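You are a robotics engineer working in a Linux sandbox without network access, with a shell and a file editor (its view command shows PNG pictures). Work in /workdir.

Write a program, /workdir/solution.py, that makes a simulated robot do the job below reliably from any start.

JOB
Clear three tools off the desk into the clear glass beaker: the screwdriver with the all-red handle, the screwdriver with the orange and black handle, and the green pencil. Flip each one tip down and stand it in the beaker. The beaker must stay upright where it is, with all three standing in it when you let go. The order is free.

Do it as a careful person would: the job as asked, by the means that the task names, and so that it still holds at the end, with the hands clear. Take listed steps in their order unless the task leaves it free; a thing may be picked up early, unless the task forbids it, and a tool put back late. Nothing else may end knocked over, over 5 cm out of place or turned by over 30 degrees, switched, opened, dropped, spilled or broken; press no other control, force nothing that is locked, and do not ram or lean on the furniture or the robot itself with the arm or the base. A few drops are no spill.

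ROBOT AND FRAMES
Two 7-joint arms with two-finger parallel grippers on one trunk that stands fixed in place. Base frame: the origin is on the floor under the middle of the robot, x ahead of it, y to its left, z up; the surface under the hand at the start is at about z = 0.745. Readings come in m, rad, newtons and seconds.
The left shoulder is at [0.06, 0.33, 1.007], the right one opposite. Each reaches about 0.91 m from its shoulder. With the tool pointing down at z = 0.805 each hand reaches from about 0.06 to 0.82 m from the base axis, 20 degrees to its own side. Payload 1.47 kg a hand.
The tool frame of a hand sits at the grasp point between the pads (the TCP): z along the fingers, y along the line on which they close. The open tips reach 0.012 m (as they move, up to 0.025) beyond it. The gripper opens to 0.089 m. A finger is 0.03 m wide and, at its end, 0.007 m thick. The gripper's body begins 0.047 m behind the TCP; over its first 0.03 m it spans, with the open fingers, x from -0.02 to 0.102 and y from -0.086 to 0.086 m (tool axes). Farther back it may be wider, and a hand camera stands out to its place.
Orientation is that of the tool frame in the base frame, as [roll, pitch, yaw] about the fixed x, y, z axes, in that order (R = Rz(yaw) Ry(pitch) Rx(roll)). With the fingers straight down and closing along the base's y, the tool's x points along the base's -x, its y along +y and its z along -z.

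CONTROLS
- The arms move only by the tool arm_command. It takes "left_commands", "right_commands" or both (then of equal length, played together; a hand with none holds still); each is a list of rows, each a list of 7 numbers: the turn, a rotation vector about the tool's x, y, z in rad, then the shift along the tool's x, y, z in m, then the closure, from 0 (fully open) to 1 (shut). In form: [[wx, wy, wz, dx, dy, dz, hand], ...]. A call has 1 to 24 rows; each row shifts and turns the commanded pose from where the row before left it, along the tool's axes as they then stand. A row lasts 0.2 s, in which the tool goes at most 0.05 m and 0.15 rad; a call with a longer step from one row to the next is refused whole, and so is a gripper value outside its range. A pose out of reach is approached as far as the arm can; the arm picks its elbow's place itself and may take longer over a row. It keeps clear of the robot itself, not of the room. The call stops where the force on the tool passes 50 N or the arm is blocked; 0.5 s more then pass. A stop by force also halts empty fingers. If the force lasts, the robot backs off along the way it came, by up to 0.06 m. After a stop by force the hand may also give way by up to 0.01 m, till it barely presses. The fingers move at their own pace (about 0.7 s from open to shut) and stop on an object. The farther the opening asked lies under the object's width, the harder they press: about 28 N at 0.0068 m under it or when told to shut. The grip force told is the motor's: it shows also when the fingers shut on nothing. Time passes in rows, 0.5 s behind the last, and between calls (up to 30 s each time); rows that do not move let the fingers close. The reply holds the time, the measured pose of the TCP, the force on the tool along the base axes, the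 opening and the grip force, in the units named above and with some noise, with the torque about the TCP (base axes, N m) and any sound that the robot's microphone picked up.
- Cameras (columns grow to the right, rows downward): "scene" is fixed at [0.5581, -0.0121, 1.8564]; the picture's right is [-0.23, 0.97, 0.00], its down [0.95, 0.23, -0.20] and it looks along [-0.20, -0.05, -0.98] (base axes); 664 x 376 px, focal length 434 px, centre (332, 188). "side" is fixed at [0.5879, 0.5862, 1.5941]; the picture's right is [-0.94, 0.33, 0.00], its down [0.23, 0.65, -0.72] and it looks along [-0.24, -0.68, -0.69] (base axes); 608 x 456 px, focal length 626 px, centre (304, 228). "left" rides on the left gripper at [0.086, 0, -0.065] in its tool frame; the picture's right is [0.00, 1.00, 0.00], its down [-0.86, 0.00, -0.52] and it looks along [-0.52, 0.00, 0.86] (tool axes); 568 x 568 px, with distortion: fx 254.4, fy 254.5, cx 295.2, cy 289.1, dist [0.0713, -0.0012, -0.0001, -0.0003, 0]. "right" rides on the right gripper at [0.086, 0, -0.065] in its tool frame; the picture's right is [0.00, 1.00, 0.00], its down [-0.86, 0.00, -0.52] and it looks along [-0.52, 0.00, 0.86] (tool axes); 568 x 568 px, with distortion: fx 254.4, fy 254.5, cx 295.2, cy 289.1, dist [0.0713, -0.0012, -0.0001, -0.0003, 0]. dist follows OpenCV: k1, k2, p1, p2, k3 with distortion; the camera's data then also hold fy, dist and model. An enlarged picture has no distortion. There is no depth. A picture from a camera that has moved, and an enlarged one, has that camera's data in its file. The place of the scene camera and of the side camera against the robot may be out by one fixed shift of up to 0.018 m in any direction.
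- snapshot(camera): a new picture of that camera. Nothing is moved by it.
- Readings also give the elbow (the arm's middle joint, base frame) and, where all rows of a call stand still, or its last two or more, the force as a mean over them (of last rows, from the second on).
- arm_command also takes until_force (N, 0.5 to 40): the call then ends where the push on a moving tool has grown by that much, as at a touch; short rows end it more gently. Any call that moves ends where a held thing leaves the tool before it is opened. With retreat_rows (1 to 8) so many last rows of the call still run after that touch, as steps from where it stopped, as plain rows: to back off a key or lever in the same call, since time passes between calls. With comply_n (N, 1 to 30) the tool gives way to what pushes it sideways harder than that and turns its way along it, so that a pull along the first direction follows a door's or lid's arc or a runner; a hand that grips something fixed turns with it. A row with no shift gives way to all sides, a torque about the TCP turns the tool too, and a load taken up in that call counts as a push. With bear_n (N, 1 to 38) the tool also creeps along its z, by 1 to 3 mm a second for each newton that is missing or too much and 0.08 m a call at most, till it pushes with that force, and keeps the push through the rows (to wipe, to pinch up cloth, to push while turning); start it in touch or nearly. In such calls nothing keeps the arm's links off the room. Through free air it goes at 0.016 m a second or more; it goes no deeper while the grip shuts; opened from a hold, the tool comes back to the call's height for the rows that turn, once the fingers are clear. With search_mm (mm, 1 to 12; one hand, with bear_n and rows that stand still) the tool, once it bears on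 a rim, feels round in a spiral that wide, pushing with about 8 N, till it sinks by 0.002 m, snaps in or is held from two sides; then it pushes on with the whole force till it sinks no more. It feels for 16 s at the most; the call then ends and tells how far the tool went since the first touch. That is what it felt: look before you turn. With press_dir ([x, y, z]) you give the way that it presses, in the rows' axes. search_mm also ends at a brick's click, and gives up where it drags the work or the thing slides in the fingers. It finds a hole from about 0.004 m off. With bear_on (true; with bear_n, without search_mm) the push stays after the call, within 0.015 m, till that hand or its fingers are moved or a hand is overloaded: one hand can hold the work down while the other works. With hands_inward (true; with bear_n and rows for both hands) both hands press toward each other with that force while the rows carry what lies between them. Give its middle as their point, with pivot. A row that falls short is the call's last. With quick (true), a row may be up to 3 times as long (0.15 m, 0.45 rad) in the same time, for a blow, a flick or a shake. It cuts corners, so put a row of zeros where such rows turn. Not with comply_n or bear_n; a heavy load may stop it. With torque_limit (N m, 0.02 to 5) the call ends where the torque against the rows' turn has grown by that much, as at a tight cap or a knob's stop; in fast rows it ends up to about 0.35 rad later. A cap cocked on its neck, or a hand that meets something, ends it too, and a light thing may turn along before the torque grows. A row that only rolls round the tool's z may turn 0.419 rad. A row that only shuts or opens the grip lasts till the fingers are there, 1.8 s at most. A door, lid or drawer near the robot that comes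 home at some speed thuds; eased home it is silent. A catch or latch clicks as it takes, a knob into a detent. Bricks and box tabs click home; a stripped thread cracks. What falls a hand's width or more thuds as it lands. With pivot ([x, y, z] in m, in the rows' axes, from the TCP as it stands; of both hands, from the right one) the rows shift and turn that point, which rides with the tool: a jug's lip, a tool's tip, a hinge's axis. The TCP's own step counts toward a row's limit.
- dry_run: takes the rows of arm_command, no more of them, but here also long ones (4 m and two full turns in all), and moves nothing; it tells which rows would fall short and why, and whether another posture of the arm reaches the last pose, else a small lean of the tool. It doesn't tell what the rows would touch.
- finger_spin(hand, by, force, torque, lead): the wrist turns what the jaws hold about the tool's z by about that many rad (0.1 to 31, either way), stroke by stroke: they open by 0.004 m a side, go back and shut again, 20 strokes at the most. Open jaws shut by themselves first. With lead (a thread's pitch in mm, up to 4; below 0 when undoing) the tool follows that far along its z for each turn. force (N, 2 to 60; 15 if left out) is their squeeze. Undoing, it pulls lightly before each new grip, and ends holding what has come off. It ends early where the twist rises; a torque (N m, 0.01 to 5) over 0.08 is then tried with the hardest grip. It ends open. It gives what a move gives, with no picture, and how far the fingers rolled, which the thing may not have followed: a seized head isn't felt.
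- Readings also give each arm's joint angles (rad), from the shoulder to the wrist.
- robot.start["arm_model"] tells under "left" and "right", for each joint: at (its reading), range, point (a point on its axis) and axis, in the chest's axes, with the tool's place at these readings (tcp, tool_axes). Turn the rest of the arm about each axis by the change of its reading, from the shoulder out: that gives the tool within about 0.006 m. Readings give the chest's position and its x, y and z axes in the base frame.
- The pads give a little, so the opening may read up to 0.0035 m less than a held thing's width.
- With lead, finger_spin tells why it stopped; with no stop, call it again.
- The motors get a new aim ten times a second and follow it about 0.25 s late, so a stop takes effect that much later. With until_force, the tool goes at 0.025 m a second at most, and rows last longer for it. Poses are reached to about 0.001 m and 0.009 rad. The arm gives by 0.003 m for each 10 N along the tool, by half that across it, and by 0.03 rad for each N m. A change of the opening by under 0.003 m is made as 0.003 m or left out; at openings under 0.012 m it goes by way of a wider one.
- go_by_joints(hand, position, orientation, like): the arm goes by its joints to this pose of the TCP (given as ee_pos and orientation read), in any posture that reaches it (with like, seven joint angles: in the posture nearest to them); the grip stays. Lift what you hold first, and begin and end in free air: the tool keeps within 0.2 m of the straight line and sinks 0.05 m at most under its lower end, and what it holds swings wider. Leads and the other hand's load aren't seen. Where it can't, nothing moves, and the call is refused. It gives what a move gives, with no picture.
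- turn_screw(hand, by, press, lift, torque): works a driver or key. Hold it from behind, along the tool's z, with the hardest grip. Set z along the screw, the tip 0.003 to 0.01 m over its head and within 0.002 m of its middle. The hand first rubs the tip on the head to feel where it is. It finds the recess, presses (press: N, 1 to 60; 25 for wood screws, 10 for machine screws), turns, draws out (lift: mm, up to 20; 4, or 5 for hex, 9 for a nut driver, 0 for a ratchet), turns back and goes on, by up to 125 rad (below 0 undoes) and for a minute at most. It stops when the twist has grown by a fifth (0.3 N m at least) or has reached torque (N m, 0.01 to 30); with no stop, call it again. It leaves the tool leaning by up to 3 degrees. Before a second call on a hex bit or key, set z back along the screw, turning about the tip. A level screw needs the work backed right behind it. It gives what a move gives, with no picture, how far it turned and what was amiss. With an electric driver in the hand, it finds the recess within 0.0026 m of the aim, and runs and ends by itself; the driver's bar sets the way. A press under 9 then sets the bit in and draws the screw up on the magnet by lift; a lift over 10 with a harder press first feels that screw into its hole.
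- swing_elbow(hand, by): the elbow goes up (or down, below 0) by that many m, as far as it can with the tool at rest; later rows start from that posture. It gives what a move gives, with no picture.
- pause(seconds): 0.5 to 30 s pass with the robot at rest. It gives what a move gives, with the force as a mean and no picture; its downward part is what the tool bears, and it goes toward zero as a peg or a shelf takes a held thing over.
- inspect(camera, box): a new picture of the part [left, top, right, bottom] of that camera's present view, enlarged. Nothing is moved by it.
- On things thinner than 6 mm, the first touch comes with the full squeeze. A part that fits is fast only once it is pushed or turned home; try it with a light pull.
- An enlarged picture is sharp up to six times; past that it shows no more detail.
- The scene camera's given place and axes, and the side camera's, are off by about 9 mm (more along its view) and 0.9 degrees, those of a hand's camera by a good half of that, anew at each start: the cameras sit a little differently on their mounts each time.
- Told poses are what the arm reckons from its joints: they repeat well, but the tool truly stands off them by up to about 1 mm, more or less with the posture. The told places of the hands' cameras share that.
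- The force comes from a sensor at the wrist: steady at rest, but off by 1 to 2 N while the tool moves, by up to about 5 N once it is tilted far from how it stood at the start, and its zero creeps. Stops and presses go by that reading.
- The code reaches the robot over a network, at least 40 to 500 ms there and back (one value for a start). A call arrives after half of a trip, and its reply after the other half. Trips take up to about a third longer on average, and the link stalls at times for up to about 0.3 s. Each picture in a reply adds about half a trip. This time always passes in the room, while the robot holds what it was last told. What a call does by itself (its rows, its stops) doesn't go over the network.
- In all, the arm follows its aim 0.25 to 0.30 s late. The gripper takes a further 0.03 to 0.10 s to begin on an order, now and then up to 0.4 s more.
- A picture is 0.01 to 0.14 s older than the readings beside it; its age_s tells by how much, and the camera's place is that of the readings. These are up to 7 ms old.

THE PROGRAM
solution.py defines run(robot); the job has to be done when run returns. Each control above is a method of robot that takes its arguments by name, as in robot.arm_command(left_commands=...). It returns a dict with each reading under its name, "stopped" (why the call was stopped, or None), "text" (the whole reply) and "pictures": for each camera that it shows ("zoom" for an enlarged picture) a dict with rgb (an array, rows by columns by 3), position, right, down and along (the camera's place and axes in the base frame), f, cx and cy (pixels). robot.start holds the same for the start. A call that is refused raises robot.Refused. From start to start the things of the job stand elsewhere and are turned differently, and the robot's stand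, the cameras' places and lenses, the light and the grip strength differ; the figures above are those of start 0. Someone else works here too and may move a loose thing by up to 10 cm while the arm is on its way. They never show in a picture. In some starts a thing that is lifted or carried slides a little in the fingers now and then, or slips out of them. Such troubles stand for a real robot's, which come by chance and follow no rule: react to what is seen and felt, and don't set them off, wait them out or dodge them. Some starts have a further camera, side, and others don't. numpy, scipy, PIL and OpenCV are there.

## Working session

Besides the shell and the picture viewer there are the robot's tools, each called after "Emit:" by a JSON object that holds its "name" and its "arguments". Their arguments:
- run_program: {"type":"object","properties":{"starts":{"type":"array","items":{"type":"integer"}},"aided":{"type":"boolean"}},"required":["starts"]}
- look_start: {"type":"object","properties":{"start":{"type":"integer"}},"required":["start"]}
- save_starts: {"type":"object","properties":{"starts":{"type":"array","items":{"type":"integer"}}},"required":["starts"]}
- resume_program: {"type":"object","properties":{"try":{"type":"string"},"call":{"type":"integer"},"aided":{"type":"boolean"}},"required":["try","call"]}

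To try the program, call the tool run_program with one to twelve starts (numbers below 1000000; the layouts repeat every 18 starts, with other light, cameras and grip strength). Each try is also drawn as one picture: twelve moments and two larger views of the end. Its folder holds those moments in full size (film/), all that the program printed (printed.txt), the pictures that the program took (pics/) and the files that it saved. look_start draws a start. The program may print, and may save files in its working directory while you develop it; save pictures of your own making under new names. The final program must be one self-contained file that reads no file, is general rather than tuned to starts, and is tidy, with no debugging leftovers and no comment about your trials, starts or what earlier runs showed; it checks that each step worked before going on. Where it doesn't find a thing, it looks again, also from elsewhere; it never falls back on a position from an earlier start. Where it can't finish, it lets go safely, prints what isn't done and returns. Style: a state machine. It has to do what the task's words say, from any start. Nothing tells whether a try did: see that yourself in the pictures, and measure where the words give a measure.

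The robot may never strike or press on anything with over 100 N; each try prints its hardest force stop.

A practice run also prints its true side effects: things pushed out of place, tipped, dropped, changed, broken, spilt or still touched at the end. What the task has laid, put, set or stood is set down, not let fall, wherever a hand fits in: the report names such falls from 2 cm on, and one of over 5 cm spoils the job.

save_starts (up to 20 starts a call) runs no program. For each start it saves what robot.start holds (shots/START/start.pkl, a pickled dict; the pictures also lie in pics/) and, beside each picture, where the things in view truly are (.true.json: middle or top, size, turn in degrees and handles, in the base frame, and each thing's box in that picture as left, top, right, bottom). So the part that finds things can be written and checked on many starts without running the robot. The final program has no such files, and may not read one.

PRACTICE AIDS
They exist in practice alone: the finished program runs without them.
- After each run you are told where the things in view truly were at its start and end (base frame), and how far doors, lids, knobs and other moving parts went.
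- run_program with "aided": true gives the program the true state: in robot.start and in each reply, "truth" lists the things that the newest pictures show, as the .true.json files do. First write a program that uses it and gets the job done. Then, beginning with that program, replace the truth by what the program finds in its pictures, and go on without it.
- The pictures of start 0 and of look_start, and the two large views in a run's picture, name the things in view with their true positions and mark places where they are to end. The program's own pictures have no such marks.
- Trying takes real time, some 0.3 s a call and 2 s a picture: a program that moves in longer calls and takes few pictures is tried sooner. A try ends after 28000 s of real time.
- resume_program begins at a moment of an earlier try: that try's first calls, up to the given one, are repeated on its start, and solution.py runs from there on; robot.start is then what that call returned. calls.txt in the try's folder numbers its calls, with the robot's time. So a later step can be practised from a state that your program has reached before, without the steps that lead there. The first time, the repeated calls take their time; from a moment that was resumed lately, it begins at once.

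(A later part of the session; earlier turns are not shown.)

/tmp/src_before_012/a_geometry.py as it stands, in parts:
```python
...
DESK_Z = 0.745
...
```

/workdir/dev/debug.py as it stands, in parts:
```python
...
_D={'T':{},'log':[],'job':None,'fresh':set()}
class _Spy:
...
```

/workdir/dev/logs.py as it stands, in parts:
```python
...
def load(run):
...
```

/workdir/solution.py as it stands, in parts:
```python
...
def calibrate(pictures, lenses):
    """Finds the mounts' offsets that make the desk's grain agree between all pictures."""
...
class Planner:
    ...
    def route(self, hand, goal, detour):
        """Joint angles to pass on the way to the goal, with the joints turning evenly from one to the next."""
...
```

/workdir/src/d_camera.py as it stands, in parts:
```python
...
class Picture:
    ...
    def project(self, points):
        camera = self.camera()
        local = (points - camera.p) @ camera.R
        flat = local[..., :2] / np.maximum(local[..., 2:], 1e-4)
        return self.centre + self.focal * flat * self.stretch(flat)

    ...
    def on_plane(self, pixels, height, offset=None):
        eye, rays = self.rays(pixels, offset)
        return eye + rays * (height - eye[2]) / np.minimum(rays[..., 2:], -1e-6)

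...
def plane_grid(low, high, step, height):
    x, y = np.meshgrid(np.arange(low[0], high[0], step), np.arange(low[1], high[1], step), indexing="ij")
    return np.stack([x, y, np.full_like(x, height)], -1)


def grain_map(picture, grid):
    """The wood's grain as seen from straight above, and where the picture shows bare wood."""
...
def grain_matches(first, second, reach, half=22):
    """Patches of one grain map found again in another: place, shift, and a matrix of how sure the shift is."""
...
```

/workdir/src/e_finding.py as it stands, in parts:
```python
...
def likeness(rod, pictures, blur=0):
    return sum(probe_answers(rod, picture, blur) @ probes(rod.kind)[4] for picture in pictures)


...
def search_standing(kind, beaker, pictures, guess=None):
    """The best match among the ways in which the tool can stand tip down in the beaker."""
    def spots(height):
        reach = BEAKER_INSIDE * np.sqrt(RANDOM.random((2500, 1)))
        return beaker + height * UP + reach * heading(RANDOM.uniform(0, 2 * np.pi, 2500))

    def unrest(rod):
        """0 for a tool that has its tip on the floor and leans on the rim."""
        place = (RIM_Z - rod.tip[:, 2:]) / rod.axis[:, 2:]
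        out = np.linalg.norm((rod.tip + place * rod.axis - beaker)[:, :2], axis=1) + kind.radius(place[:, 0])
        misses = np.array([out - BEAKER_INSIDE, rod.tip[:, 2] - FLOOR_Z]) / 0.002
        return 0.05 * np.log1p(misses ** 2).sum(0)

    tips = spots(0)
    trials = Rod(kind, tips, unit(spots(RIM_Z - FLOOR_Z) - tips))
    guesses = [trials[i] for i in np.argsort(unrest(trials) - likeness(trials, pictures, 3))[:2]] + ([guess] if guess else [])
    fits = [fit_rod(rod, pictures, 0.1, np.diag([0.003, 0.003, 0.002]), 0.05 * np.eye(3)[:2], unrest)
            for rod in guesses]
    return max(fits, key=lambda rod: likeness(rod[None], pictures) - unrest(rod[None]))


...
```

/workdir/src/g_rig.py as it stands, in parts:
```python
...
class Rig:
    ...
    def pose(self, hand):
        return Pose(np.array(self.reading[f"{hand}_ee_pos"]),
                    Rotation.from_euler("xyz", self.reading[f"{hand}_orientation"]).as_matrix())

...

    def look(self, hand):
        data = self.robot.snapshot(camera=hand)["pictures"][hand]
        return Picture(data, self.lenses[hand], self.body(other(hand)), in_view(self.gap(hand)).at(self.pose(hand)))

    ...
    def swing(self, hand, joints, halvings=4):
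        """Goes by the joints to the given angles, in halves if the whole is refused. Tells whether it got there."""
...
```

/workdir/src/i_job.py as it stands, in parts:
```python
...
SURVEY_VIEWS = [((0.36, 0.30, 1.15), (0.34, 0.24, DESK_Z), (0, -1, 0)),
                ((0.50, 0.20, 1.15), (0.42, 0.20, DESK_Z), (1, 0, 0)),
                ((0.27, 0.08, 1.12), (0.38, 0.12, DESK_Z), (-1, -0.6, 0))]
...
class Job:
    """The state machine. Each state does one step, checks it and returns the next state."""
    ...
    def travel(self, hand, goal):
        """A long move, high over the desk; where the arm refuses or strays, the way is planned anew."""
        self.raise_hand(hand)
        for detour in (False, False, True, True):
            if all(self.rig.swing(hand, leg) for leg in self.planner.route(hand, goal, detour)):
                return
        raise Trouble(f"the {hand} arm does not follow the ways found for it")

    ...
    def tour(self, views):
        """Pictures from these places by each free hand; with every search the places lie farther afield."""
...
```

```bash
cd /workdir && cat dev/debug.py dev/sum.sh dev/t46.py dev/t47.py dev/ends.py; ls runs | tail -5; df -h /workdir | tail -1
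```

```text
# ================= DEBUG (practice only)
import pickle, time, resource
np.set_printoptions(precision=4,suppress=True,linewidth=190)
_TRUE={PENCIL:'pencil',RED_DRIVER:'insulated screwdriver',ORANGE_DRIVER:'cross screwdriver'}
_F=[None]
def _p(*a):
    if _F[0] is None:_F[0]=open('debug.txt','w')
    print(*a,file=_F[0],flush=True)
_D={'T':{},'log':[],'job':None,'fresh':set()}
class _Spy:
    def __init__(s,robot):
        s.robot=robot;s.start=robot.start;s.Refused=robot.Refused;s.n=0;s.see(robot.start)
    def see(s,r):
        for t in r.get('truth',[]):
            o=_D['T'].get(t['name']);_D['T'][t['name']]=t
            if o and t['name'] not in _TRUE.values() and np.linalg.norm(np.array(o['centre'])-t['centre'])>0.0025 and 'corners' not in t and 'valve' not in t['name'] and 'shield' not in t['name']:_p('   !! moved',t['name'],o['centre'],t['centre'],t.get('tilt'))
    def __getattr__(s,name):
        f=getattr(s.robot,name)
        def g(**k):
            try:r=f(**k)
            except s.Refused as e:_p('   !! refused',name,e);raise
            s.n+=1
            if name=='dry_run':
                if 'short' in r['text']:_p('   !! dry',r['text'][:200])
                return r
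            if name=='snapshot':s.see(r);_D['fresh']={t['name'] for t in r.get('truth',[])}
            if r.get('stopped'):
                h=k.get('hand') or ('left' if 'left_commands' in k else 'right');_p('   call',s.n,'stopped:',r['stopped'][:90],r[h+'_contact_force'],r[h+'_finger_gap'])
            ex=[l for l in r['text'].split('\n') if any(w in l.lower() for w in ('sound','thud','short','heard'))]
            if ex:_p('   call',s.n,'text:',ex)
            return r
        return g
def _err(rod):
    t=_D['T'].get(_TRUE[rod.kind])
    if not t:return ''
    mid=rod.tip+rod.axis*rod.kind.length/2
    return f"{rod.kind.name[:3]} err {((mid-t['centre'])*1000).round(1)} lean {np.degrees(np.arccos(rod.axis[2])):.0f} az {np.degrees(np.arctan2(rod.axis[1],rod.axis[0])):.0f} (true tilt {t['tilt']} foot {t['foot_top_z'][0]})"
def _berr(j):
    t=_D['T'].get('glass beaker');b=j.room.beaker
    return '' if not t or b is None else f"beaker err {((b-t['centre'])[:2]*1000).round(1)}"
def _wrap(name):
    f=getattr(Job,name)
    def g(j,*a):
        t0=time.process_time();n0=j.rig.robot.n
        _D['state']=name
        try:r=f(j,*a)
        except Exception as e:_p('   TROUBLE',name,repr(e));raise
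        finally:_p(f"[{name}] calls {n0+1}-{j.rig.robot.n} t={j.rig.reading['time_s']:.0f} cpu={time.process_time()-t0:.1f} mem={resource.getrusage(0).ru_maxrss//1000}")
        if name=='survey':_p('   ',j.room.beaker,_berr(j),[_err(r) or k.name for k,r in j.room.lying.items()],'standing',[_err(r) or k.name for k,r in j.room.standing.items()])
        if name=='choose' and r.__name__=='reach':_p('   ',j.kind.name[:3],j.hand,np.degrees([j.grasp.tilt,j.grasp.roll]),round(j.grasp.place,3),round(j.grasp.opening,3),j.grasp.camera,'gap %.4f'%j.planner.grasp_gap(j.grasp,j.room.lying[j.kind]),'carries',j.carries)
        if name=='take':_p('    gap',j.rig.gap(j.hand),'held',j.rig.load[j.hand].tip,j.rig.load[j.hand].axis)
        if name=='lift':_p('    held',j.rig.load[j.hand].tip,j.rig.load[j.hand].axis,_err(j.rig.load[j.hand].at(j.rig.pose(j.hand))))
        if name=='insert':_p('    choice',j.choice,'tip',j.rig.load[j.hand].at(j.rig.pose(j.hand)).tip-j.room.beaker,'cost',j.planner.insertion_costs(j.choice[None],j.rig.load[j.hand],6))
        if name=='check':_p('   ',_berr(j),[_err(r) or (k.name[:3],r.tip-j.room.beaker,r.axis) for k,r in j.room.standing.items()])
        return r
    g.__name__=name;setattr(Job,name,g)
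for _n in 'survey search choose reach take lift carry aim insert release check set_aside recover give_up finish'.split():_wrap(_n)
_watch=Job.watch
def _w(j):
    ok=_watch(j);L=j.rig.load[j.hand];pics=_D['last'];rod=L.at(j.rig.pose(j.hand))
    _p('    watch',ok,L.tip,L.axis,_err(rod),_berr(j),'marks',evidence(rod,pics)[1].round(2),[round(beaker_quality(j.room.beaker,[p],j.room.tools()+rod.balls()),2) for p in pics])
    return ok
Job.watch=_w
_again=Job.find_again
def _a(j,rod,pics):
    r=_again(j,rod,pics);_p('    again',r and _err(r),r and 'q %.2f d %.4f'%(quality(r,pics),r.distance_to(rod)));return r
Job.find_again=_a
_look=Rig.look
def _l(rig,hand):
    p=_look(rig,hand);j=_D['job']
    _D['log'].append(_plain((rig.robot.n,p,hand,dict(_D['T']),set(_D['fresh']),{h:(rig.pose(h),rig.gap(h),rig.load[h],rig.joints(h)) for h in HANDS},j.room.beaker,dict(j.room.lying),dict(j.room.standing),_D.get('state'))))
    _D['last']=_D.get('last',[])[-1:]+[p]
    return p
Rig.look=_l
def _plain(x):
    if isinstance(x,Rod):return ('rod',x.kind.name,x.tip,x.axis)
    if isinstance(x,Pose):return ('pose',x.p,x.R)
    if isinstance(x,Kind):return x.name
    if isinstance(x,Picture):return ('pic',x.lens.offset,x.lens.wood,x.body.centres,x.body.radii,x.own.centres,x.own.radii)
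    if isinstance(x,dict):return {_plain(k):_plain(v) for k,v in x.items()}
    if isinstance(x,(list,tuple)):return [_plain(v) for v in x]
    return x
_swing=Rig.swing
def _s(rig,hand,q,*a):
    t0=rig.reading['time_s'];q0=rig.joints(hand);ok=_swing(rig,hand,q,*a);e=np.abs(q-rig.joints(hand)).max()
    if not ok or e>0.08:_p('   !! swing',hand,ok,'off %.2f'%e,q0.round(2),q.round(2),rig.joints(hand).round(2))
    return ok
Rig.swing=_s
_adj=Job.adjust
def _ad(j):
    ok=_adj(j)
    if not ok:
        h=j.hand;w=j.way();q=j.rig.joints(h);arm=j.rig.arms[h];tr,fine=arm.follow(q[None],densely([j.rig.pose(h),w.seated,w.back],0.025));wh,g=j.planner.self_gap(h,tr[0],hand_balls(0.04)[-3:],j.rig.body(other(h)))
        _p('   !! adjust failed',j.choice,j.planner.insertion_costs(j.choice[None],j.rig.load[h],6),fine,arm.room_left(tr).min(),g.min(),j.room.gap(wh).min(),j.room.gap(wh[3:]).min(),lowest(wh).min())
    return ok
Job.adjust=_ad
def run(robot):
    _D['T'].clear();_D['log'].clear()
    j=_D['job']=Job(_Spy(robot))
    try:j.run()
    finally:pickle.dump((_D['log']),open('log.pkl','wb'))
#!/bin/bash
# short digest of runs: dev/sum.sh 010
cd /workdir
for d in runs/$1_start*; do echo "== $d"; grep -h "TROUBLE\|!!\|text:\|watch False\|^\[survey\|^\[set_aside\|^\[finish\|^\[give\|carries" $d/debug.txt | cut -c1-150 | sed 's/calls //'; tail -2 $d/printed.txt | cut -c1-200; done
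exec(open('dev/logs.py').read())
for r in sys.argv[1:]:
    P=load(r);S=P[:6];true=np.array(P[0].T['glass beaker']['centre'])*[1,1,0]+FLOOR_Z*UP
    out={h:[] for h in HANDS}
    for p in P:
        if p.state in('survey','check','aim') and beaker_quality(c:=fit_beaker(true,[p],0.005),[p])>0.4:out[p.hand].append((c-true)[:2]*1000)
    print(r,*[(h,len(v),'rms %.1f max %.1f'%(np.sqrt((np.array(v)**2).sum(1).mean()),np.linalg.norm(v,axis=1).max()),[p for p in P if p.hand==h][-1].lens.offset.round(4)) for h,v in out.items()],flush=True)
exec(open('dev/logs.py').read())
src=open('src/d_camera.py').read();src=src[src.index('def calibrate'):].replace("        count = int(","        k=len(spread);print(reach,[(pictures.index(p[0]),pictures.index(p[2]),len(p[1]),int((np.abs(fit.fun[k:(k:=k+2*len(p[1]))]).reshape(-1,2).max(1)<1).sum())) for p in pairs],(fit.x*spread).round(4),np.sqrt(np.diag(np.linalg.inv(fit.jac.T@fit.jac))).round(2))\n        count = int(");exec(src)
for r in sys.argv[1:]:
    P=load(r);S=P[:6];L=[S[0].lens,S[3].lens]
    for l in L:l.offset=np.zeros(6)
    print([json.load(open(p.file[:-3]+'json')).get('age_s') for p in S],calibrate(S,L))
    true=np.array(P[0].T['glass beaker']['centre'])*[1,1,0]+FLOOR_Z*UP
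    for p in P:
        if p.hand=='left' and p.state in('survey','check','aim') and beaker_quality(c:=fit_beaker(true,[p],0.005),[p])>0.4:print(p.n,p.state,((c-true)[:2]*1000).round(1),p.camera().p-true,p.camera().R[:,1].round(1))
exec(open('dev/logs.py').read())
# crops of the last hand pictures round the beaker: python3 dev/ends.py 011
ims=[]
for d in sorted(glob.glob(f'runs/{sys.argv[1]}_start*')):
    col=[]
    for f in sorted(f for f in glob.glob(d+'/pics/*.png') if '/000_' not in f)[-2:]:
        j=json.load(open(f[:-3]+'json'));j['rgb']=np.array(Image.open(f).convert('RGB'));p=Picture(j,Lens())
        L=pickle.load(open(d+'/log.pkl','rb'))[-1] if os.path.exists(d+'/log.pkl') else None
        c=p.project(L[6]+0.1*UP) if L else p.centre
        x,y=np.clip(c-110,0,568-220).astype(int);im=cv2.resize(p.rgb[y:y+220,x:x+220,::-1],(300,300),interpolation=cv2.INTER_CUBIC)
        cv2.putText(im,d.split('_')[-1],(4,14),0,0.5,(0,255,255),1);col.append(im)
    ims.append(np.vstack(col))
while len(ims)%6:ims.append(ims[0]*0)
cv2.imwrite('dev/m.png',np.vstack([np.hstack(ims[i:i+6]) for i in range(0,len(ims),6)]))
020_start104
020_start106
020_start107
020_start110
021_start107
/dev/vda        252G  3.7G   78G   5% /
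```

```bash
cd /workdir && cat runs/021_start107/printed.txt | head -60; tail -40 solution.py; cat dev/logs.py; python3 dev/t47.py 020_start107 2>&1 | head -40
```

```text
swing 5.0 [(None, 0.121, np.float64(1.2), np.float64(1.9), [-1.22, -0.74]), (None, 0.111, np.float64(0.92), np.float64(1.8), [-0.68, 0.04]), (None, 0.124, np.float64(0.64), np.float64(1.5), [-0.51, -0.06])]
swing 9.8 [(None, 0.12, np.float64(0.24), np.float64(0.4), [-0.1, -0.21]), (None, 0.143, np.float64(0.17), np.float64(0.4), [-0.13, -0.22]), (None, 0.133, np.float64(0.14), np.float64(0.3), [-0.04, -0.22])]
swing 14.9 [(None, 0.122, np.float64(0.0), np.float64(0.5), [0.08, 0.04]), (None, 0.135, np.float64(0.0), np.float64(0.4), [0.08, 0.03]), (None, 0.125, np.float64(0.0), np.float64(0.3), [0.03, 0.01])]
glide 18.3 [(None, 0.137, np.float64(0.2), np.float64(0.6), [-0.07, 0.19]), (None, 0.127, np.float64(0.2), np.float64(0.4), [-0.05, 0.13]), (None, 0.14, np.float64(0.2), np.float64(0.3), [-0.06, 0.11])]
guarded 22.1 [(None, 0.129, np.float64(0.17), np.float64(0.2), [-0.02, -0.12]), (None, 0.142, np.float64(0.17), np.float64(0.1), [-0.03, -0.1]), (None, 0.122, np.float64(0.14), np.float64(0.0), [-0.06, -0.05])]
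guarded 25.6 [(None, 0.134, np.float64(0.42), np.float64(0.4), [-0.03, 0.18]), (None, 0.114, np.float64(0.41), np.float64(0.4), [-0.07, 0.16]), (None, 0.137, np.float64(0.2), np.float64(0.3), [-0.05, 0.17])]

    def see_load(self, pictures):
        """Updates where the tool sits in the fingers. Tells whether the pictures show it."""
        self.check_grip()
        pose = self.rig.pose(self.hand)
        held = fit_held(self.rig.load[self.hand], pose, pictures)
        seen = quality(held.at(pose), pictures) > GOOD
        if seen:
            self.rig.load[self.hand] = held
        return seen

    def watch(self):
        """Looks from both hands at the beaker and at the tool in hand. Tells whether both were seen."""
        room, pictures = self.room, [self.rig.look(other(self.hand)), self.rig.look(self.hand)]
        seen = self.see_load(pictures)
        screens = room.tools() + self.rig.load[self.hand].at(self.rig.pose(self.hand)).balls()
        self.beaker_moved(pictures[:1])
        centre = fit_beaker(room.beaker, pictures)
        if beaker_quality(centre, pictures, screens) < 0.7 * GOOD:
            return False
        room.beaker = centre
        return seen


def run(robot):
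    Job(robot).run()
def run(robot):
    np.set_printoptions(precision=4,suppress=True,linewidth=200)
    j=Job(robot);rig=j.rig;hand='left';j.park('right')
    def rep(tag):
        r0=rig.reading;out=[]
        for k in range(4):
            r=robot.snapshot(camera=hand);d=r['pictures'][hand];out.append((r.get('time_s'),d.get('age_s'),np.array(d['position']),np.array(d['along']),cv2.cvtColor(np.asarray(d['rgb']),cv2.COLOR_RGB2GRAY).astype(np.float32)[40:300,150:410]))
            if k==2:robot.pause(seconds=0.5)
        print(tag,r0['time_s'],[(o[0],o[1],round(1000*np.linalg.norm(o[2]-out[-1][2]),2),round(1000*np.linalg.norm(o[3]-out[-1][3]),1),np.round(cv2.phaseCorrelate(o[4],out[-1][4],cv2.createHanningWindow((260,260),cv2.CV_32F))[0],2).tolist()) for o in out[:3]])
    for eye,target,top in np.array(SURVEY_VIEWS):
        j.travel(hand,j.planner.station(hand,eye,target,[top]));rep('swing')
    rig.move(hand,[rig.pose(hand).shifted(0.1*UP)],0.015);rep('glide')
    rig.move(hand,[rig.pose(hand).shifted(-0.04*UP)],0.005,touch=3);rep('guarded')
    rig.move(hand,[rig.pose(hand).shifted([0.04,0,0])],0.005,touch=3);rep('guarded')
exec(open('dev/common.py').read())
from PIL import Image
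KN={k.name:k for k in KINDS}
def un(x):
    if isinstance(x,(tuple,list)) and x and isinstance(x[0],str) and x[0]=='rod':return Rod(KN[x[1]],x[2],x[3])
    if isinstance(x,(tuple,list)) and x and isinstance(x[0],str) and x[0]=='pose':return Pose(x[1],x[2])
    if isinstance(x,dict):return {KN.get(k,k):un(v) for k,v in x.items()}
    if isinstance(x,list):return [un(v) for v in x]
    return x
def load(run):
    L=pickle.load(open(f'runs/{run}/log.pkl','rb'));files=sorted(f for f in glob.glob(f'runs/{run}/pics/*.png') if '/000_' not in f and 'zoom' not in f)
    lens={h:Lens() for h in HANDS};out=[]
    for e,f in zip(L,files):
        n,meta,hand,T,fresh,hands,beaker,ly,st=e[:9];assert hand in f,(f,hand)
        d=json.load(open(f[:-3]+'json'));d['rgb']=np.array(Image.open(f).convert('RGB'))
        lens[hand].offset,lens[hand].wood=meta[1],meta[2]
        p=Picture(d,lens[hand],Balls(meta[3],meta[4]),Balls(meta[5],meta[6]))
        p.n,p.hand,p.T,p.fresh,p.hands,p.beaker,p.lying,p.standing,p.file=n,hand,T,fresh,un(hands),beaker,un(ly),un(st),f
        p.state=e[9] if len(e)>9 else None
        out.append(p)
    return out
def outline(p,rod,zoom=2,box=None):
    im=cv2.resize(p.rgb,None,fx=zoom,fy=zoom,interpolation=cv2.INTER_CUBIC)[...,::-1].copy()
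    pl=np.arange(0,rod.kind.length+1e-4,0.002);c=rod.points(pl);v=p.camera().p-c;a=unit(np.cross(rod.axis,v));r=rod.kind.radius(pl)[:,None]
    for s in (-1,1):
        for q in (p.project(c+s*r*a)+.5)*zoom-.5:cv2.circle(im,tuple(np.round(q*8).astype(int)),6,(255,255,0),-1,cv2.LINE_AA,3)
    for b in rod.kind.bands:
        for pp in b[:2]:
            cc=rod.points([pp])[0];ac=unit(np.cross(rod.axis,p.camera().p-cc));f=np.cross(ac,rod.axis);t=np.linspace(-1.57,1.57,13)[:,None]
            for q in (p.project(cc+rod.kind.radius(pp)*(np.cos(t)*f+np.sin(t)*ac))+.5)*zoom-.5:cv2.circle(im,tuple(np.round(q*8).astype(int)),6,(255,0,255),-1,cv2.LINE_AA,3)
    if box is not None:
        m=p.project(rod.points([box[0]]))[0]*zoom;w,h=box[1:];x=int(np.clip(m[0]-w/2,0,im.shape[1]-w));y=int(np.clip(m[1]-h/2,0,im.shape[0]-h));im=im[y:y+h,x:x+w]
    return im
22 [(1, 0, 105, 1), (2, 0, 101, 1), (2, 1, 91, 0), (3, 0, 29, 21), (3, 1, 26, 1), (3, 2, 66, 1), (4, 0, 54, 37), (4, 1, 58, 7), (4, 2, 56, 0), (4, 3, 39, 7), (5, 0, 71, 66), (5, 1, 63, 0), (5, 2, 90, 3), (5, 3, 45, 26), (5, 4, 54, 39)] [-0.0028  0.0029 -0.0102  0.0121 -0.007   0.012  -0.0006 -0.0038  0.002   0.0037 -0.0038  0.0117] [0.09 0.07 0.06 0.1  0.11 0.05 0.06 0.07 0.06 0.1  0.06 0.03]
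8 [(1, 0, 119, 0), (2, 0, 118, 6), (2, 1, 91, 0), (3, 0, 39, 30), (3, 1, 40, 8), (3, 2, 76, 1), (4, 0, 57, 28), (4, 1, 63, 15), (4, 2, 47, 0), (4, 3, 42, 11), (5, 0, 82, 77), (5, 1, 68, 1), (5, 2, 94, 0), (5, 3, 46, 32), (5, 4, 55, 29)] [-0.0029  0.0027 -0.0105  0.0116 -0.0064  0.0119 -0.0003 -0.0039  0.0017  0.0036 -0.0045  0.0117] [0.07 0.06 0.06 0.08 0.08 0.04 0.06 0.06 0.05 0.08 0.06 0.03]
4 [(1, 0, 25, 0), (2, 0, 99, 2), (3, 0, 40, 36), (3, 1, 26, 0), (3, 2, 11, 2), (4, 0, 54, 23), (4, 1, 66, 9), (4, 2, 3, 1), (4, 3, 44, 14), (5, 0, 78, 77), (5, 1, 33, 0), (5, 2, 52, 1), (5, 3, 48, 28), (5, 4, 52, 15)] [-0.0034  0.0027 -0.0099  0.012  -0.0063  0.0132  0.0001 -0.0038  0.002   0.0038 -0.0055  0.0122] [0.11 0.09 0.06 0.11 0.12 0.06 0.06 0.07 0.06 0.09 0.06 0.03]
[0.123, 0.115, 0.129, 0.129, 0.131, 0.142] 395
4 survey [ 0.9 -0. ] [-0.0467  0.3487  0.4049] [ 0.   1.  -0.2]
6 survey [0.8 5.2] [0.0895 0.2475 0.4065] [-1.   0.   0.2]
8 survey [ 1.9 -5.1] [-0.1398  0.1212  0.3758] [0.8 0.5 0.3]
60 check [6.1 4.6] [0.1235 0.1881 0.3968] [-0.6  0.8 -0.2]
101 check [2.3 7.2] [0.1183 0.1866 0.3989] [-0.8 -0.3  0.5]
105 check [-2.2  3. ] [-0.1386  0.1531  0.3969] [-0.6 -0.8  0.1]
188 check [ 3.2 -2.7] [-0.1314  0.153   0.4011] [ 0.6  0.8 -0.2]
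```

```bash
cd /workdir && cat dev/common.py; cat > dev/t48.py <<'EOF'
exec(open('dev/logs.py').read())
np.set_printoptions(precision=2,suppress=True,linewidth=200)
P=load(sys.argv[1]);S=P[:6];L=[S[0].lens,S[3].lens]
for l in L:l.offset=np.zeros(6)
step=0.0013;grid=plane_grid((0.15,-0.42),(0.62,0.62),step,DESK_Z)
maps=[grain_map(p,grid) for p in S];pairs=[]
for a,first in enumerate(S):
    for b,second in enumerate(S[:a]):
        found=grain_matches(maps[a],maps[b],22)
        if found:
            here=np.array([grid[pl] for pl,_,_ in found]);sh=np.array([[*s,0] for _,s,_ in found])
            pairs.append((a,b,first.project(here),second.project(here+step*sh),np.array([s for _,_,s in found])))
            print(a,b,len(found),np.median(sh,0)*1.3,np.median(np.abs(sh-np.median(sh,0)),0)*1.3)
def res(off,per):
    out=[]
    for a,b,h,t,s in pairs:
        d=S[a].on_plane(h,DESK_Z,off[a])-S[b].on_plane(t,DESK_Z,off[b]);out.append((s@d[:,:2,None]).ravel()/(0.25*step))
    return out
sp=np.array([0.005]*3+[0.009]*3)
for name,n,f in (('lens',12,lambda v:[(v.reshape(-1,6)*sp)[i//3] for i in range(6)]),('each',48,lambda v:[(v.reshape(-1,6)*sp)[i//3]+0.2*(v.reshape(-1,6)*sp)[2+i] for i in range(6)])):
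  v=np.zeros(n)
  for loss,fs in (('soft_l1',3),('soft_l1',1),('cauchy',1)):
    fit=least_squares(lambda v:np.concatenate([0.5*v]+res(f(v),0)),v,loss=loss,f_scale=fs);v=fit.x
    print(name,loss,fit.cost,[(a,b,len(h),int((np.abs(r).reshape(-1,2).max(1)<1).sum()),round(float(np.median(np.abs(r))),1)) for (a,b,h,t,s),r in zip(pairs,res(f(v),0))])
  print(np.array(f(v))*1000)
EOF
python3 dev/t48.py 020_start107; for i in 0 1 2; do f=$(ls runs/020_start107/pics/*.json | grep -v 000_ | grep -v true | sed -n $((i+1))p); echo $f; cat $f | tr -d ' \n'; echo; done; head -12 runs/020_start107/calls.txt | cut -c1-250
```

```text
import pickle,time,glob,json,os,sys
for f in sorted(glob.glob('src/[a-h]_*.py')): exec(open(f).read())
np.set_printoptions(precision=4,suppress=True,linewidth=200)
NAMES={'pencil':'pencil','red screwdriver':'insulated screwdriver','orange screwdriver':'cross screwdriver'}
def survey_pics(path):
    L=pickle.load(open(path,'rb'));lens={h:Lens() for h in HANDS};out=[];T={}
    for note,cam,data,truth,hands in L:
        for t in truth:T.setdefault(t['name'],t)
        if cam in HANDS:
            p,R,g=hands[cam];hb=hand_balls(g);hb=hb[hb.centres[:,0]<0.04]
            pic=Picture(data,lens[cam],NO_BALLS,hb.at(Pose(p,R)));pic.cam=cam;pic.note=note;pic.truth={t['name']:t for t in truth};out.append(pic)
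    return out,lens,T
def true_lying(t):
    L={'p':0.172,'i':0.19,'c':0.204}[t['name'][0]]
    u=heading(np.radians(t['yaw']-(90 if t['name'][0]=='i' else 0)))
    return np.array(t['centre'])+u*L/2,-u
def cal_pics(st):
    pics,lens,T=survey_pics(f'runs/006_start{st}/log.pkl');c=pickle.load(open('dev/cal.pkl','rb'))[st]
    for h in HANDS:lens[h].offset,lens[h].wood=c[h]
    return pics,lens,T
STARTS=(1,2,3,5,7,10,14,15,17)
TRUE={PENCIL:'pencil',RED_DRIVER:'insulated screwdriver',ORANGE_DRIVER:'cross screwdriver'}
def true_rod(kind,t):
    tip,ax=true_lying(t);return Rod(kind,tip,ax)
1 0 105 [-5.23  5.1   0.  ] [0.75 1.17 0.  ]
2 0 101 [-4.69  3.79  0.  ] [0.57 1.2  0.  ]
2 1 91 [ 0.4  -1.48  0.  ] [0.27 0.24 0.  ]
3 0 29 [-3.42 11.68  0.  ] [1.9  1.73 0.  ]
3 1 26 [-0.68  5.76  0.  ] [1.   1.92 0.  ]
3 2 66 [ 1.03 10.91  0.  ] [1.48 4.11 0.  ]
4 0 54 [1.26 4.94 0.  ] [2.26 1.92 0.  ]
4 1 58 [ 7.36 -0.58  0.  ] [0.96 1.5  0.  ]
4 2 56 [7.64 0.95 0.  ] [1.44 1.73 0.  ]
4 3 39 [ 8.43 -3.67  0.  ] [0.27 1.03 0.  ]
5 0 71 [-8.13  4.51  0.  ] [1.97 2.56 0.  ]
5 1 63 [-3.71 -1.48  0.  ] [1.5  1.28 0.  ]
5 2 90 [-3.32  0.65  0.  ] [1.88 1.95 0.  ]
5 3 45 [-3.97 -3.96  0.  ] [0.3  0.63 0.  ]
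5 4 54 [-12.41   0.1    0.  ] [0.26 0.61 0.  ]
lens soft_l1 2165.740662483816 [(1, 0, 105, 3, 1.7), (2, 0, 101, 4, 1.6), (2, 1, 91, 0, 1.7), (3, 0, 29, 7, 0.8), (3, 1, 26, 13, 0.6), (3, 2, 66, 0, 1.7), (4, 0, 54, 17, 0.9), (4, 1, 58, 28, 0.5), (4, 2, 56, 1, 1.8), (4, 3, 39, 7, 0.7), (5, 0, 71, 39, 0.4), (5, 1, 63, 13, 1.0), (5, 2, 90, 1, 1.4), (5, 3, 45, 10, 0.8), (5, 4, 54, 42, 0.5)]
lens soft_l1 1417.5006431358115 [(1, 0, 105, 3, 1.6), (2, 0, 101, 3, 1.6), (2, 1, 91, 0, 1.7), (3, 0, 29, 7, 0.8), (3, 1, 26, 13, 0.6), (3, 2, 66, 0, 1.8), (4, 0, 54, 20, 0.9), (4, 1, 58, 26, 0.5), (4, 2, 56, 0, 1.8), (4, 3, 39, 7, 0.8), (5, 0, 71, 44, 0.4), (5, 1, 63, 11, 1.1), (5, 2, 90, 1, 1.4), (5, 3, 45, 12, 0.8), (5, 4, 54, 42, 0.4)]
lens cauchy 888.1548058805101 [(1, 0, 105, 1, 1.6), (2, 0, 101, 1, 1.5), (2, 1, 91, 0, 2.6), (3, 0, 29, 21, 0.5), (3, 1, 26, 1, 1.1), (3, 2, 66, 1, 1.5), (4, 0, 54, 37, 0.7), (4, 1, 58, 7, 1.0), (4, 2, 56, 0, 1.7), (4, 3, 39, 7, 0.9), (5, 0, 71, 66, 0.2), (5, 1, 63, 0, 1.8), (5, 2, 90, 3, 1.1), (5, 3, 45, 26, 0.6), (5, 4, 54, 39, 0.5)]
[[ -2.78   2.95 -10.22  12.15  -7.03  11.98]
 [ -2.78   2.95 -10.22  12.15  -7.03  11.98]
 [ -2.78   2.95 -10.22  12.15  -7.03  11.98]
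 [ -0.57  -3.76   1.99   3.72  -3.76  11.75]
 [ -0.57  -3.76   1.99   3.72  -3.76  11.75]
 [ -0.57  -3.76   1.99   3.72  -3.76  11.75]]
each soft_l1 243.07801976683862 [(1, 0, 105, 100, 0.2), (2, 0, 101, 95, 0.1), (2, 1, 91, 90, 0.1), (3, 0, 29, 28, 0.1), (3, 1, 26, 23, 0.3), (3, 2, 66, 56, 0.2), (4, 0, 54, 50, 0.2), (4, 1, 58, 54, 0.2), (4, 2, 56, 48, 0.2), (4, 3, 39, 28, 0.3), (5, 0, 71, 68, 0.2), (5, 1, 63, 60, 0.2), (5, 2, 90, 86, 0.1), (5, 3, 45, 37, 0.3), (5, 4, 54, 50, 0.2)]
each soft_l1 173.7331513679305 [(1, 0, 105, 100, 0.2), (2, 0, 101, 95, 0.1), (2, 1, 91, 90, 0.1), (3, 0, 29, 28, 0.1), (3, 1, 26, 22, 0.2), (3, 2, 66, 57, 0.2), (4, 0, 54, 50, 0.2), (4, 1, 58, 54, 0.2), (4, 2, 56, 48, 0.2), (4, 3, 39, 28, 0.3), (5, 0, 71, 68, 0.2), (5, 1, 63, 60, 0.2), (5, 2, 90, 86, 0.1), (5, 3, 45, 36, 0.2), (5, 4, 54, 50, 0.2)]
each cauchy 125.76938330763382 [(1, 0, 105, 100, 0.1), (2, 0, 101, 95, 0.1), (2, 1, 91, 90, 0.1), (3, 0, 29, 27, 0.2), (3, 1, 26, 22, 0.2), (3, 2, 66, 57, 0.2), (4, 0, 54, 50, 0.2), (4, 1, 58, 54, 0.2), (4, 2, 56, 48, 0.2), (4, 3, 39, 28, 0.3), (5, 0, 71, 68, 0.2), (5, 1, 63, 61, 0.2), (5, 2, 90, 84, 0.1), (5, 3, 45, 35, 0.2), (5, 4, 54, 50, 0.1)]
[[-1.77  0.1  -5.83 11.87 -3.    3.82]
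 [ 0.7   2.6  -3.59  3.53  1.09  6.14]
 [ 0.25  1.37 -5.41 10.12 -5.54  4.61]
 [-1.47 -6.18  6.31  1.12 -0.39  3.47]
 [-2.06 -4.7   5.34  2.96 -0.88  1.24]
 [-1.51 -4.84  6.3   2.79  0.83  3.39]]
runs/020_start107/pics/005_left.json
{"position":[0.3605,0.2996,1.1507],"right":[-0.9988,-0.0005,0.0492],"down":[-0.0077,0.989,-0.148],"along":[-0.0486,-0.1482,-0.9878],"f":254.4,"cx":295.2,"cy":289.1,"fy":254.5,"dist":[0.0713,-0.0012,-0.0001,-0.0003,0],"model":"radial","age_s":0.123}
runs/020_start107/pics/007_left.json
{"position":[0.5012,0.1992,1.1512],"right":[-0.0007,-1.0,-0.0038],"down":[-0.9811,-0.0001,0.1935],"along":[-0.1935,0.0038,-0.9811],"f":254.4,"cx":295.2,"cy":289.1,"fy":254.5,"dist":[0.0713,-0.0012,-0.0001,-0.0003,0],"model":"radial","age_s":0.115}
runs/020_start107/pics/010_left.json
{"position":[0.2701,0.0788,1.1204],"right":[-0.5135,0.8561,-0.0582],"down":[0.8105,0.5062,0.2948],"along":[0.2819,0.1043,-0.9538],"f":254.4,"cx":295.2,"cy":289.1,"fy":254.5,"dist":[0.0713,-0.0012,-0.0001,-0.0003,0],"model":"radial","age_s":0.129}
1 3.1 s go_by_joints
2 4.0 s arm_command
3 5.7 s go_by_joints
4 5.7 s snapshot
5 9.2 s go_by_joints
6 9.2 s snapshot
7 12.9 s go_by_joints
8 13.0 s snapshot
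9 14.6 s go_by_joints
10 15.4 s arm_command
11 17.0 s go_by_joints
12 17.0 s snapshot
```

```bash
cd /workdir && python3 - <<'EOF'
import re
p='src/g_rig.py';s=open(p).read()
s=s.replace('''    def look(self, hand):
        data =''','''    def settle(self, hand):
        """Waits until the arm has stopped creeping."""
        for _ in range(6):
            before, self.reading = self.pose(hand), self.robot.pause(seconds=0.5)
            if np.linalg.norm(self.pose(hand).p - before.p) < 0.0003:
                break

    def look(self, hand):
        data =''')
open(p,'w').write(s)
p='src/i_job.py';s=open(p).read()
s=s.replace('''            if all(self.rig.swing(hand, leg) for leg in self.planner.route(hand, goal, detour)):
                return
''','''            if all(self.rig.swing(hand, leg) for leg in self.planner.route(hand, goal, detour)):
                return self.rig.settle(hand)
''')
open(p,'w').write(s)
p='src/e_finding.py';s=open(p).read()
s=s.replace('''    guesses = [trials[i] for i in np.argsort(unrest(trials) - likeness(trials, pictures, 3))[:2]] + ([guess] if guess else [])
''','''    guesses = [trials[i] for i in np.argsort(unrest(trials) - likeness(trials, pictures, 3))[:2]]
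    guesses += [guess] if guess else []
''')
open(p,'w').write(s)
EOF
awk 'length>120' src/*.py; dev/build.sh debug; cat >> solution.py <<'EOF'
def run(robot):
    j=_D['job']=Job(_Spy(robot))
    pics=j.tour(SURVEY_VIEWS)
    print(calibrate(pics,list(j.rig.lenses.values())),[l.offset for l in j.rig.lenses.values()])
    pickle.dump((_D['log']),open('log.pkl','wb'))
EOF
```

```text
1942 solution.py
```

Emit:
{"name": "run_program", "arguments": {"starts": [107], "aided": true}}

```text
start 107: the program ran to its end; ended at 38 s after 29 calls; force stops 0; side effects: none; picture: runs/022_start107/film.png
truly, at the start (base frame, m): insulated screwdriver middle [0.728, -0.185, 0.755], turned 103.0 degrees; glass beaker middle [0.411, -0.045, 0.8], turned 26.0 degrees; cross screwdriver middle [0.329, 0.3, 0.76], turned -123.0 degrees; pencil middle [0.308, -0.145, 0.749], turned 179.0 degrees; rectifier retainer middle [0.623, -0.338, 0.857], turned to -0.0 degrees (shut 0.0, open 14.0); speaker plug middle [0.528, 0.13, 0.752], turned -177.0 degrees; dummy load middle [0.608, 0.21, 0.781], turned -90.0 degrees; rectifier valve middle [0.637, -0.347, 0.833], turned -91.0 degrees; fuse cap middle [0.594, -0.45, 0.896], turned -91.0 degrees; left power valve retainer middle [0.622, -0.404, 0.857], turned to -0.0 degrees (shut 0.0, open 14.0); speaker lead middle [0.574, -0.015, 0.748]; power valve middle [0.636, -0.413, 0.831], turned -91.0 degrees; pine block middle [0.701, -0.315, 0.815], turned -94.0 degrees; amplifier plug middle [0.705, 0.322, 0.793], turned -90.0 degrees; amplifier power switch middle [0.589, -0.507, 0.886], turned to -18.0 degrees (shut -18.0, open 18.0); amplifier cord middle [0.661, -0.028, 0.768]
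truly, at the end (base frame, m): insulated screwdriver middle [0.728, -0.185, 0.755], turned 103.0 degrees; glass beaker middle [0.411, -0.045, 0.8], turned 26.0 degrees; cross screwdriver middle [0.329, 0.3, 0.76], turned -123.0 degrees; pencil middle [0.308, -0.145, 0.749], turned 179.0 degrees; speaker lead middle [0.574, -0.015, 0.748]; rectifier retainer middle [0.623, -0.338, 0.857], turned to -0.0 degrees (shut 0.0, open 14.0); speaker plug middle [0.528, 0.13, 0.752], turned -177.0 degrees; amplifier cord middle [0.661, -0.028, 0.768]; rectifier valve middle [0.637, -0.347, 0.833], turned -91.0 degrees
truly, parts that move: rectifier retainer turns from 0 (shut) to 14 (open) degrees: -0 at the start, -0 to -0 on the way, -0 at the end; left power valve retainer turns from 0 (shut) to 14 (open) degrees: -0 at the start, -0 to -0 on the way, -0 at the end; amplifier power switch turns from -18 (shut) to 18 (open) degrees: -18 at the start, -18 to -18 on the way, -18 at the end; amplifier standby switch turns from -18 (shut) to 18 (open) degrees: 18 at the start, 18 to 18 on the way, 18 at the end; right power valve retainer turns from 0 (shut) to 14 (open) degrees: -0 at the start, -0 to -0 on the way, -0 at the end; bench outlet switch turns from -12 (shut) to 12 (open) degrees: -12 at the start, -12 to -12 on the way, -12 at the end; reverb knob turns from -140 (shut) to 140 (open) degrees: -50 at the start, -50 to -50 on the way, -50 at the end
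631 [array([ 0.0003,  0.001 , -0.007 ,  0.0116, -0.0046,  0.0033]), array([-0.0008, -0.0049,  0.0043,  0.0018, -0.002 ,  0.0019])]
```

```bash
cd /workdir && cat runs/022_start107/calls.txt | head -40; python3 dev/t48.py 022_start107 | tail -20 | cut -c1-330;  python3 dev/t48.py 020_start106 | tail -20 | cut -c1-330
```

```text
1 3.2 s go_by_joints
2 4.3 s pause
3 5.3 s pause
4 6.1 s arm_command
5 7.8 s go_by_joints
6 8.9 s pause
7 9.9 s pause
8 10.0 s snapshot
9 13.4 s go_by_joints
10 14.5 s pause
11 14.6 s snapshot
12 18.2 s go_by_joints
13 19.2 s pause
14 19.3 s snapshot
15 21.2 s go_by_joints
16 22.3 s pause
17 23.3 s pause
18 24.2 s arm_command
19 25.7 s go_by_joints
20 26.8 s pause
21 27.8 s pause
22 27.9 s snapshot
23 31.3 s go_by_joints
24 32.4 s pause
25 33.4 s pause
26 33.5 s snapshot
27 37.1 s go_by_joints
28 38.2 s pause
29 38.2 s snapshot
5 3 46 [-3.82 -4.61  0.  ] [0.29 0.65 0.  ]
5 4 53 [-12.41  -0.04   0.  ] [0.27 0.46 0.  ]
lens soft_l1 2109.397909843864 [(1, 0, 100, 1, 2.0), (2, 0, 103, 6, 1.2), (2, 1, 89, 0, 1.7), (3, 0, 32, 8, 0.9), (3, 1, 18, 6, 0.9), (3, 2, 56, 2, 1.3), (4, 0, 57, 20, 0.9), (4, 1, 54, 25, 0.7), (4, 2, 76, 2, 1.6), (4, 3, 64, 16, 0.8), (5, 0, 72, 39, 0.7), (5, 1, 60, 4, 1.3), (5, 2, 90, 5, 1.4), (5, 3, 46, 18, 0.7), (5, 4, 53, 
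lens soft_l1 1401.4225309101907 [(1, 0, 100, 1, 2.1), (2, 0, 103, 6, 1.2), (2, 1, 89, 0, 1.8), (3, 0, 32, 12, 0.8), (3, 1, 18, 4, 1.0), (3, 2, 56, 3, 1.3), (4, 0, 57, 23, 0.8), (4, 1, 54, 23, 0.8), (4, 2, 76, 2, 1.6), (4, 3, 64, 18, 0.8), (5, 0, 72, 39, 0.5), (5, 1, 60, 0, 1.4), (5, 2, 90, 5, 1.3), (5, 3, 46, 23, 0.6), (5, 4, 53
lens cauchy 866.4032463535124 [(1, 0, 100, 0, 1.9), (2, 0, 103, 8, 1.3), (2, 1, 89, 0, 2.6), (3, 0, 32, 25, 0.3), (3, 1, 18, 0, 1.7), (3, 2, 56, 19, 0.7), (4, 0, 57, 41, 0.5), (4, 1, 54, 3, 1.4), (4, 2, 76, 3, 1.2), (4, 3, 64, 30, 0.7), (5, 0, 72, 66, 0.3), (5, 1, 60, 0, 2.0), (5, 2, 90, 2, 1.1), (5, 3, 46, 37, 0.3), (5, 4, 53, 
[[-5.38  2.85 -8.53 13.21 -1.24 13.58]
 [-5.38  2.85 -8.53 13.21 -1.24 13.58]
 [-5.38  2.85 -8.53 13.21 -1.24 13.58]
 [-0.19 -2.86  4.05  5.68 -4.51 13.12]
 [-0.19 -2.86  4.05  5.68 -4.51 13.12]
 [-0.19 -2.86  4.05  5.68 -4.51 13.12]]
each soft_l1 257.4556988539001 [(1, 0, 100, 95, 0.2), (2, 0, 103, 99, 0.1), (2, 1, 89, 88, 0.1), (3, 0, 32, 27, 0.2), (3, 1, 18, 18, 0.1), (3, 2, 56, 49, 0.2), (4, 0, 57, 54, 0.2), (4, 1, 54, 48, 0.2), (4, 2, 76, 64, 0.2), (4, 3, 64, 53, 0.2), (5, 0, 72, 69, 0.2), (5, 1, 60, 59, 0.1), (5, 2, 90, 87, 0.1), (5, 3, 46, 40, 0.2), (5
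each soft_l1 182.59256518663722 [(1, 0, 100, 95, 0.1), (2, 0, 103, 97, 0.1), (2, 1, 89, 88, 0.1), (3, 0, 32, 27, 0.2), (3, 1, 18, 18, 0.1), (3, 2, 56, 49, 0.2), (4, 0, 57, 53, 0.2), (4, 1, 54, 48, 0.2), (4, 2, 76, 63, 0.2), (4, 3, 64, 53, 0.2), (5, 0, 72, 69, 0.2), (5, 1, 60, 59, 0.1), (5, 2, 90, 87, 0.1), (5, 3, 46, 39, 0.2), (
each cauchy 130.55256064713132 [(1, 0, 100, 95, 0.1), (2, 0, 103, 97, 0.1), (2, 1, 89, 88, 0.1), (3, 0, 32, 28, 0.2), (3, 1, 18, 18, 0.2), (3, 2, 56, 49, 0.2), (4, 0, 57, 53, 0.2), (4, 1, 54, 48, 0.2), (4, 2, 76, 63, 0.2), (4, 3, 64, 53, 0.2), (5, 0, 72, 68, 0.2), (5, 1, 60, 59, 0.1), (5, 2, 90, 87, 0.1), (5, 3, 46, 36, 0.2), (5
[[-1.02 -0.21 -4.72 11.96 -3.41  5.8 ]
 [ 0.3   2.08 -3.32  2.2   4.79  6.14]
 [-0.07  0.95 -4.91 11.99 -5.72  4.27]
 [-1.3  -6.36  6.76  1.1  -0.69  2.9 ]
 [-2.26 -4.66  6.22  1.71 -0.53  2.6 ]
 [-1.75 -4.62  6.85  3.11  0.19  3.9 ]]
5 3 110 [-1.3  -0.92  0.  ] [0.17 0.58 0.  ]
5 4 93 [0.41 5.11 0.  ] [0.56 0.97 0.  ]
lens soft_l1 1720.236658802707 [(1, 0, 122, 105, 0.3), (2, 0, 147, 115, 0.6), (2, 1, 92, 65, 0.6), (3, 0, 78, 75, 0.4), (3, 1, 62, 53, 0.4), (3, 2, 87, 72, 0.3), (4, 0, 74, 69, 0.5), (4, 1, 86, 76, 0.3), (4, 2, 76, 54, 0.4), (4, 3, 76, 62, 0.2), (5, 0, 120, 107, 0.4), (5, 1, 87, 67, 0.5), (5, 2, 129, 103, 0.4), (5, 3, 110, 85, 0
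lens soft_l1 925.5664998981301 [(1, 0, 122, 107, 0.3), (2, 0, 147, 119, 0.5), (2, 1, 92, 66, 0.6), (3, 0, 78, 73, 0.4), (3, 1, 62, 54, 0.4), (3, 2, 87, 72, 0.3), (4, 0, 74, 68, 0.4), (4, 1, 86, 76, 0.3), (4, 2, 76, 55, 0.4), (4, 3, 76, 62, 0.2), (5, 0, 120, 110, 0.4), (5, 1, 87, 68, 0.5), (5, 2, 129, 101, 0.4), (5, 3, 110, 85, 0
lens cauchy 477.93422597915276 [(1, 0, 122, 106, 0.3), (2, 0, 147, 122, 0.5), (2, 1, 92, 67, 0.5), (3, 0, 78, 72, 0.3), (3, 1, 62, 53, 0.3), (3, 2, 87, 71, 0.3), (4, 0, 74, 64, 0.4), (4, 1, 86, 75, 0.3), (4, 2, 76, 54, 0.5), (4, 3, 76, 62, 0.3), (5, 0, 120, 110, 0.3), (5, 1, 87, 69, 0.4), (5, 2, 129, 101, 0.4), (5, 3, 110, 85, 0
[[  1.35  -0.29  -6.55  -2.   -10.07   3.71]
 [  1.35  -0.29  -6.55  -2.   -10.07   3.71]
 [  1.35  -0.29  -6.55  -2.   -10.07   3.71]
 [  0.79   1.69  -3.46   6.07   3.46  -7.81]
 [  0.79   1.69  -3.46   6.07   3.46  -7.81]
 [  0.79   1.69  -3.46   6.07   3.46  -7.81]]
each soft_l1 1431.1208880448248 [(1, 0, 122, 109, 0.2), (2, 0, 147, 136, 0.2), (2, 1, 92, 78, 0.2), (3, 0, 78, 76, 0.2), (3, 1, 62, 61, 0.3), (3, 2, 87, 76, 0.2), (4, 0, 74, 70, 0.3), (4, 1, 86, 79, 0.2), (4, 2, 76, 65, 0.3), (4, 3, 76, 69, 0.2), (5, 0, 120, 112, 0.2), (5, 1, 87, 76, 0.2), (5, 2, 129, 113, 0.1), (5, 3, 110, 89, 
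each soft_l1 621.5497967941499 [(1, 0, 122, 116, 0.1), (2, 0, 147, 141, 0.1), (2, 1, 92, 87, 0.1), (3, 0, 78, 77, 0.1), (3, 1, 62, 62, 0.1), (3, 2, 87, 84, 0.1), (4, 0, 74, 72, 0.1), (4, 1, 86, 85, 0.1), (4, 2, 76, 76, 0.1), (4, 3, 76, 74, 0.1), (5, 0, 120, 118, 0.1), (5, 1, 87, 86, 0.1), (5, 2, 129, 126, 0.0), (5, 3, 110, 96, 0
each cauchy 47.39679656642224 [(1, 0, 122, 122, 0.0), (2, 0, 147, 147, 0.0), (2, 1, 92, 92, 0.0), (3, 0, 78, 78, 0.0), (3, 1, 62, 62, 0.0), (3, 2, 87, 87, 0.0), (4, 0, 74, 74, 0.0), (4, 1, 86, 86, 0.0), (4, 2, 76, 76, 0.0), (4, 3, 76, 76, 0.0), (5, 0, 120, 120, 0.0), (5, 1, 87, 87, 0.0), (5, 2, 129, 129, 0.0), (5, 3, 110, 110, 0
[[ -95.73 -240.65  438.42    0.     -0.03    0.14]
 [ 201.64  -15.14  409.18    0.     -0.03    0.14]
 [-132.75  -15.06  396.27    0.     -0.03    0.15]
 [  96.47 -234.36  438.66    0.01    0.02   -0.14]
 [-196.49  -13.9   410.      0.01    0.02   -0.14]
 [ 127.71  -13.75  395.45    0.01    0.02   -0.14]]
```

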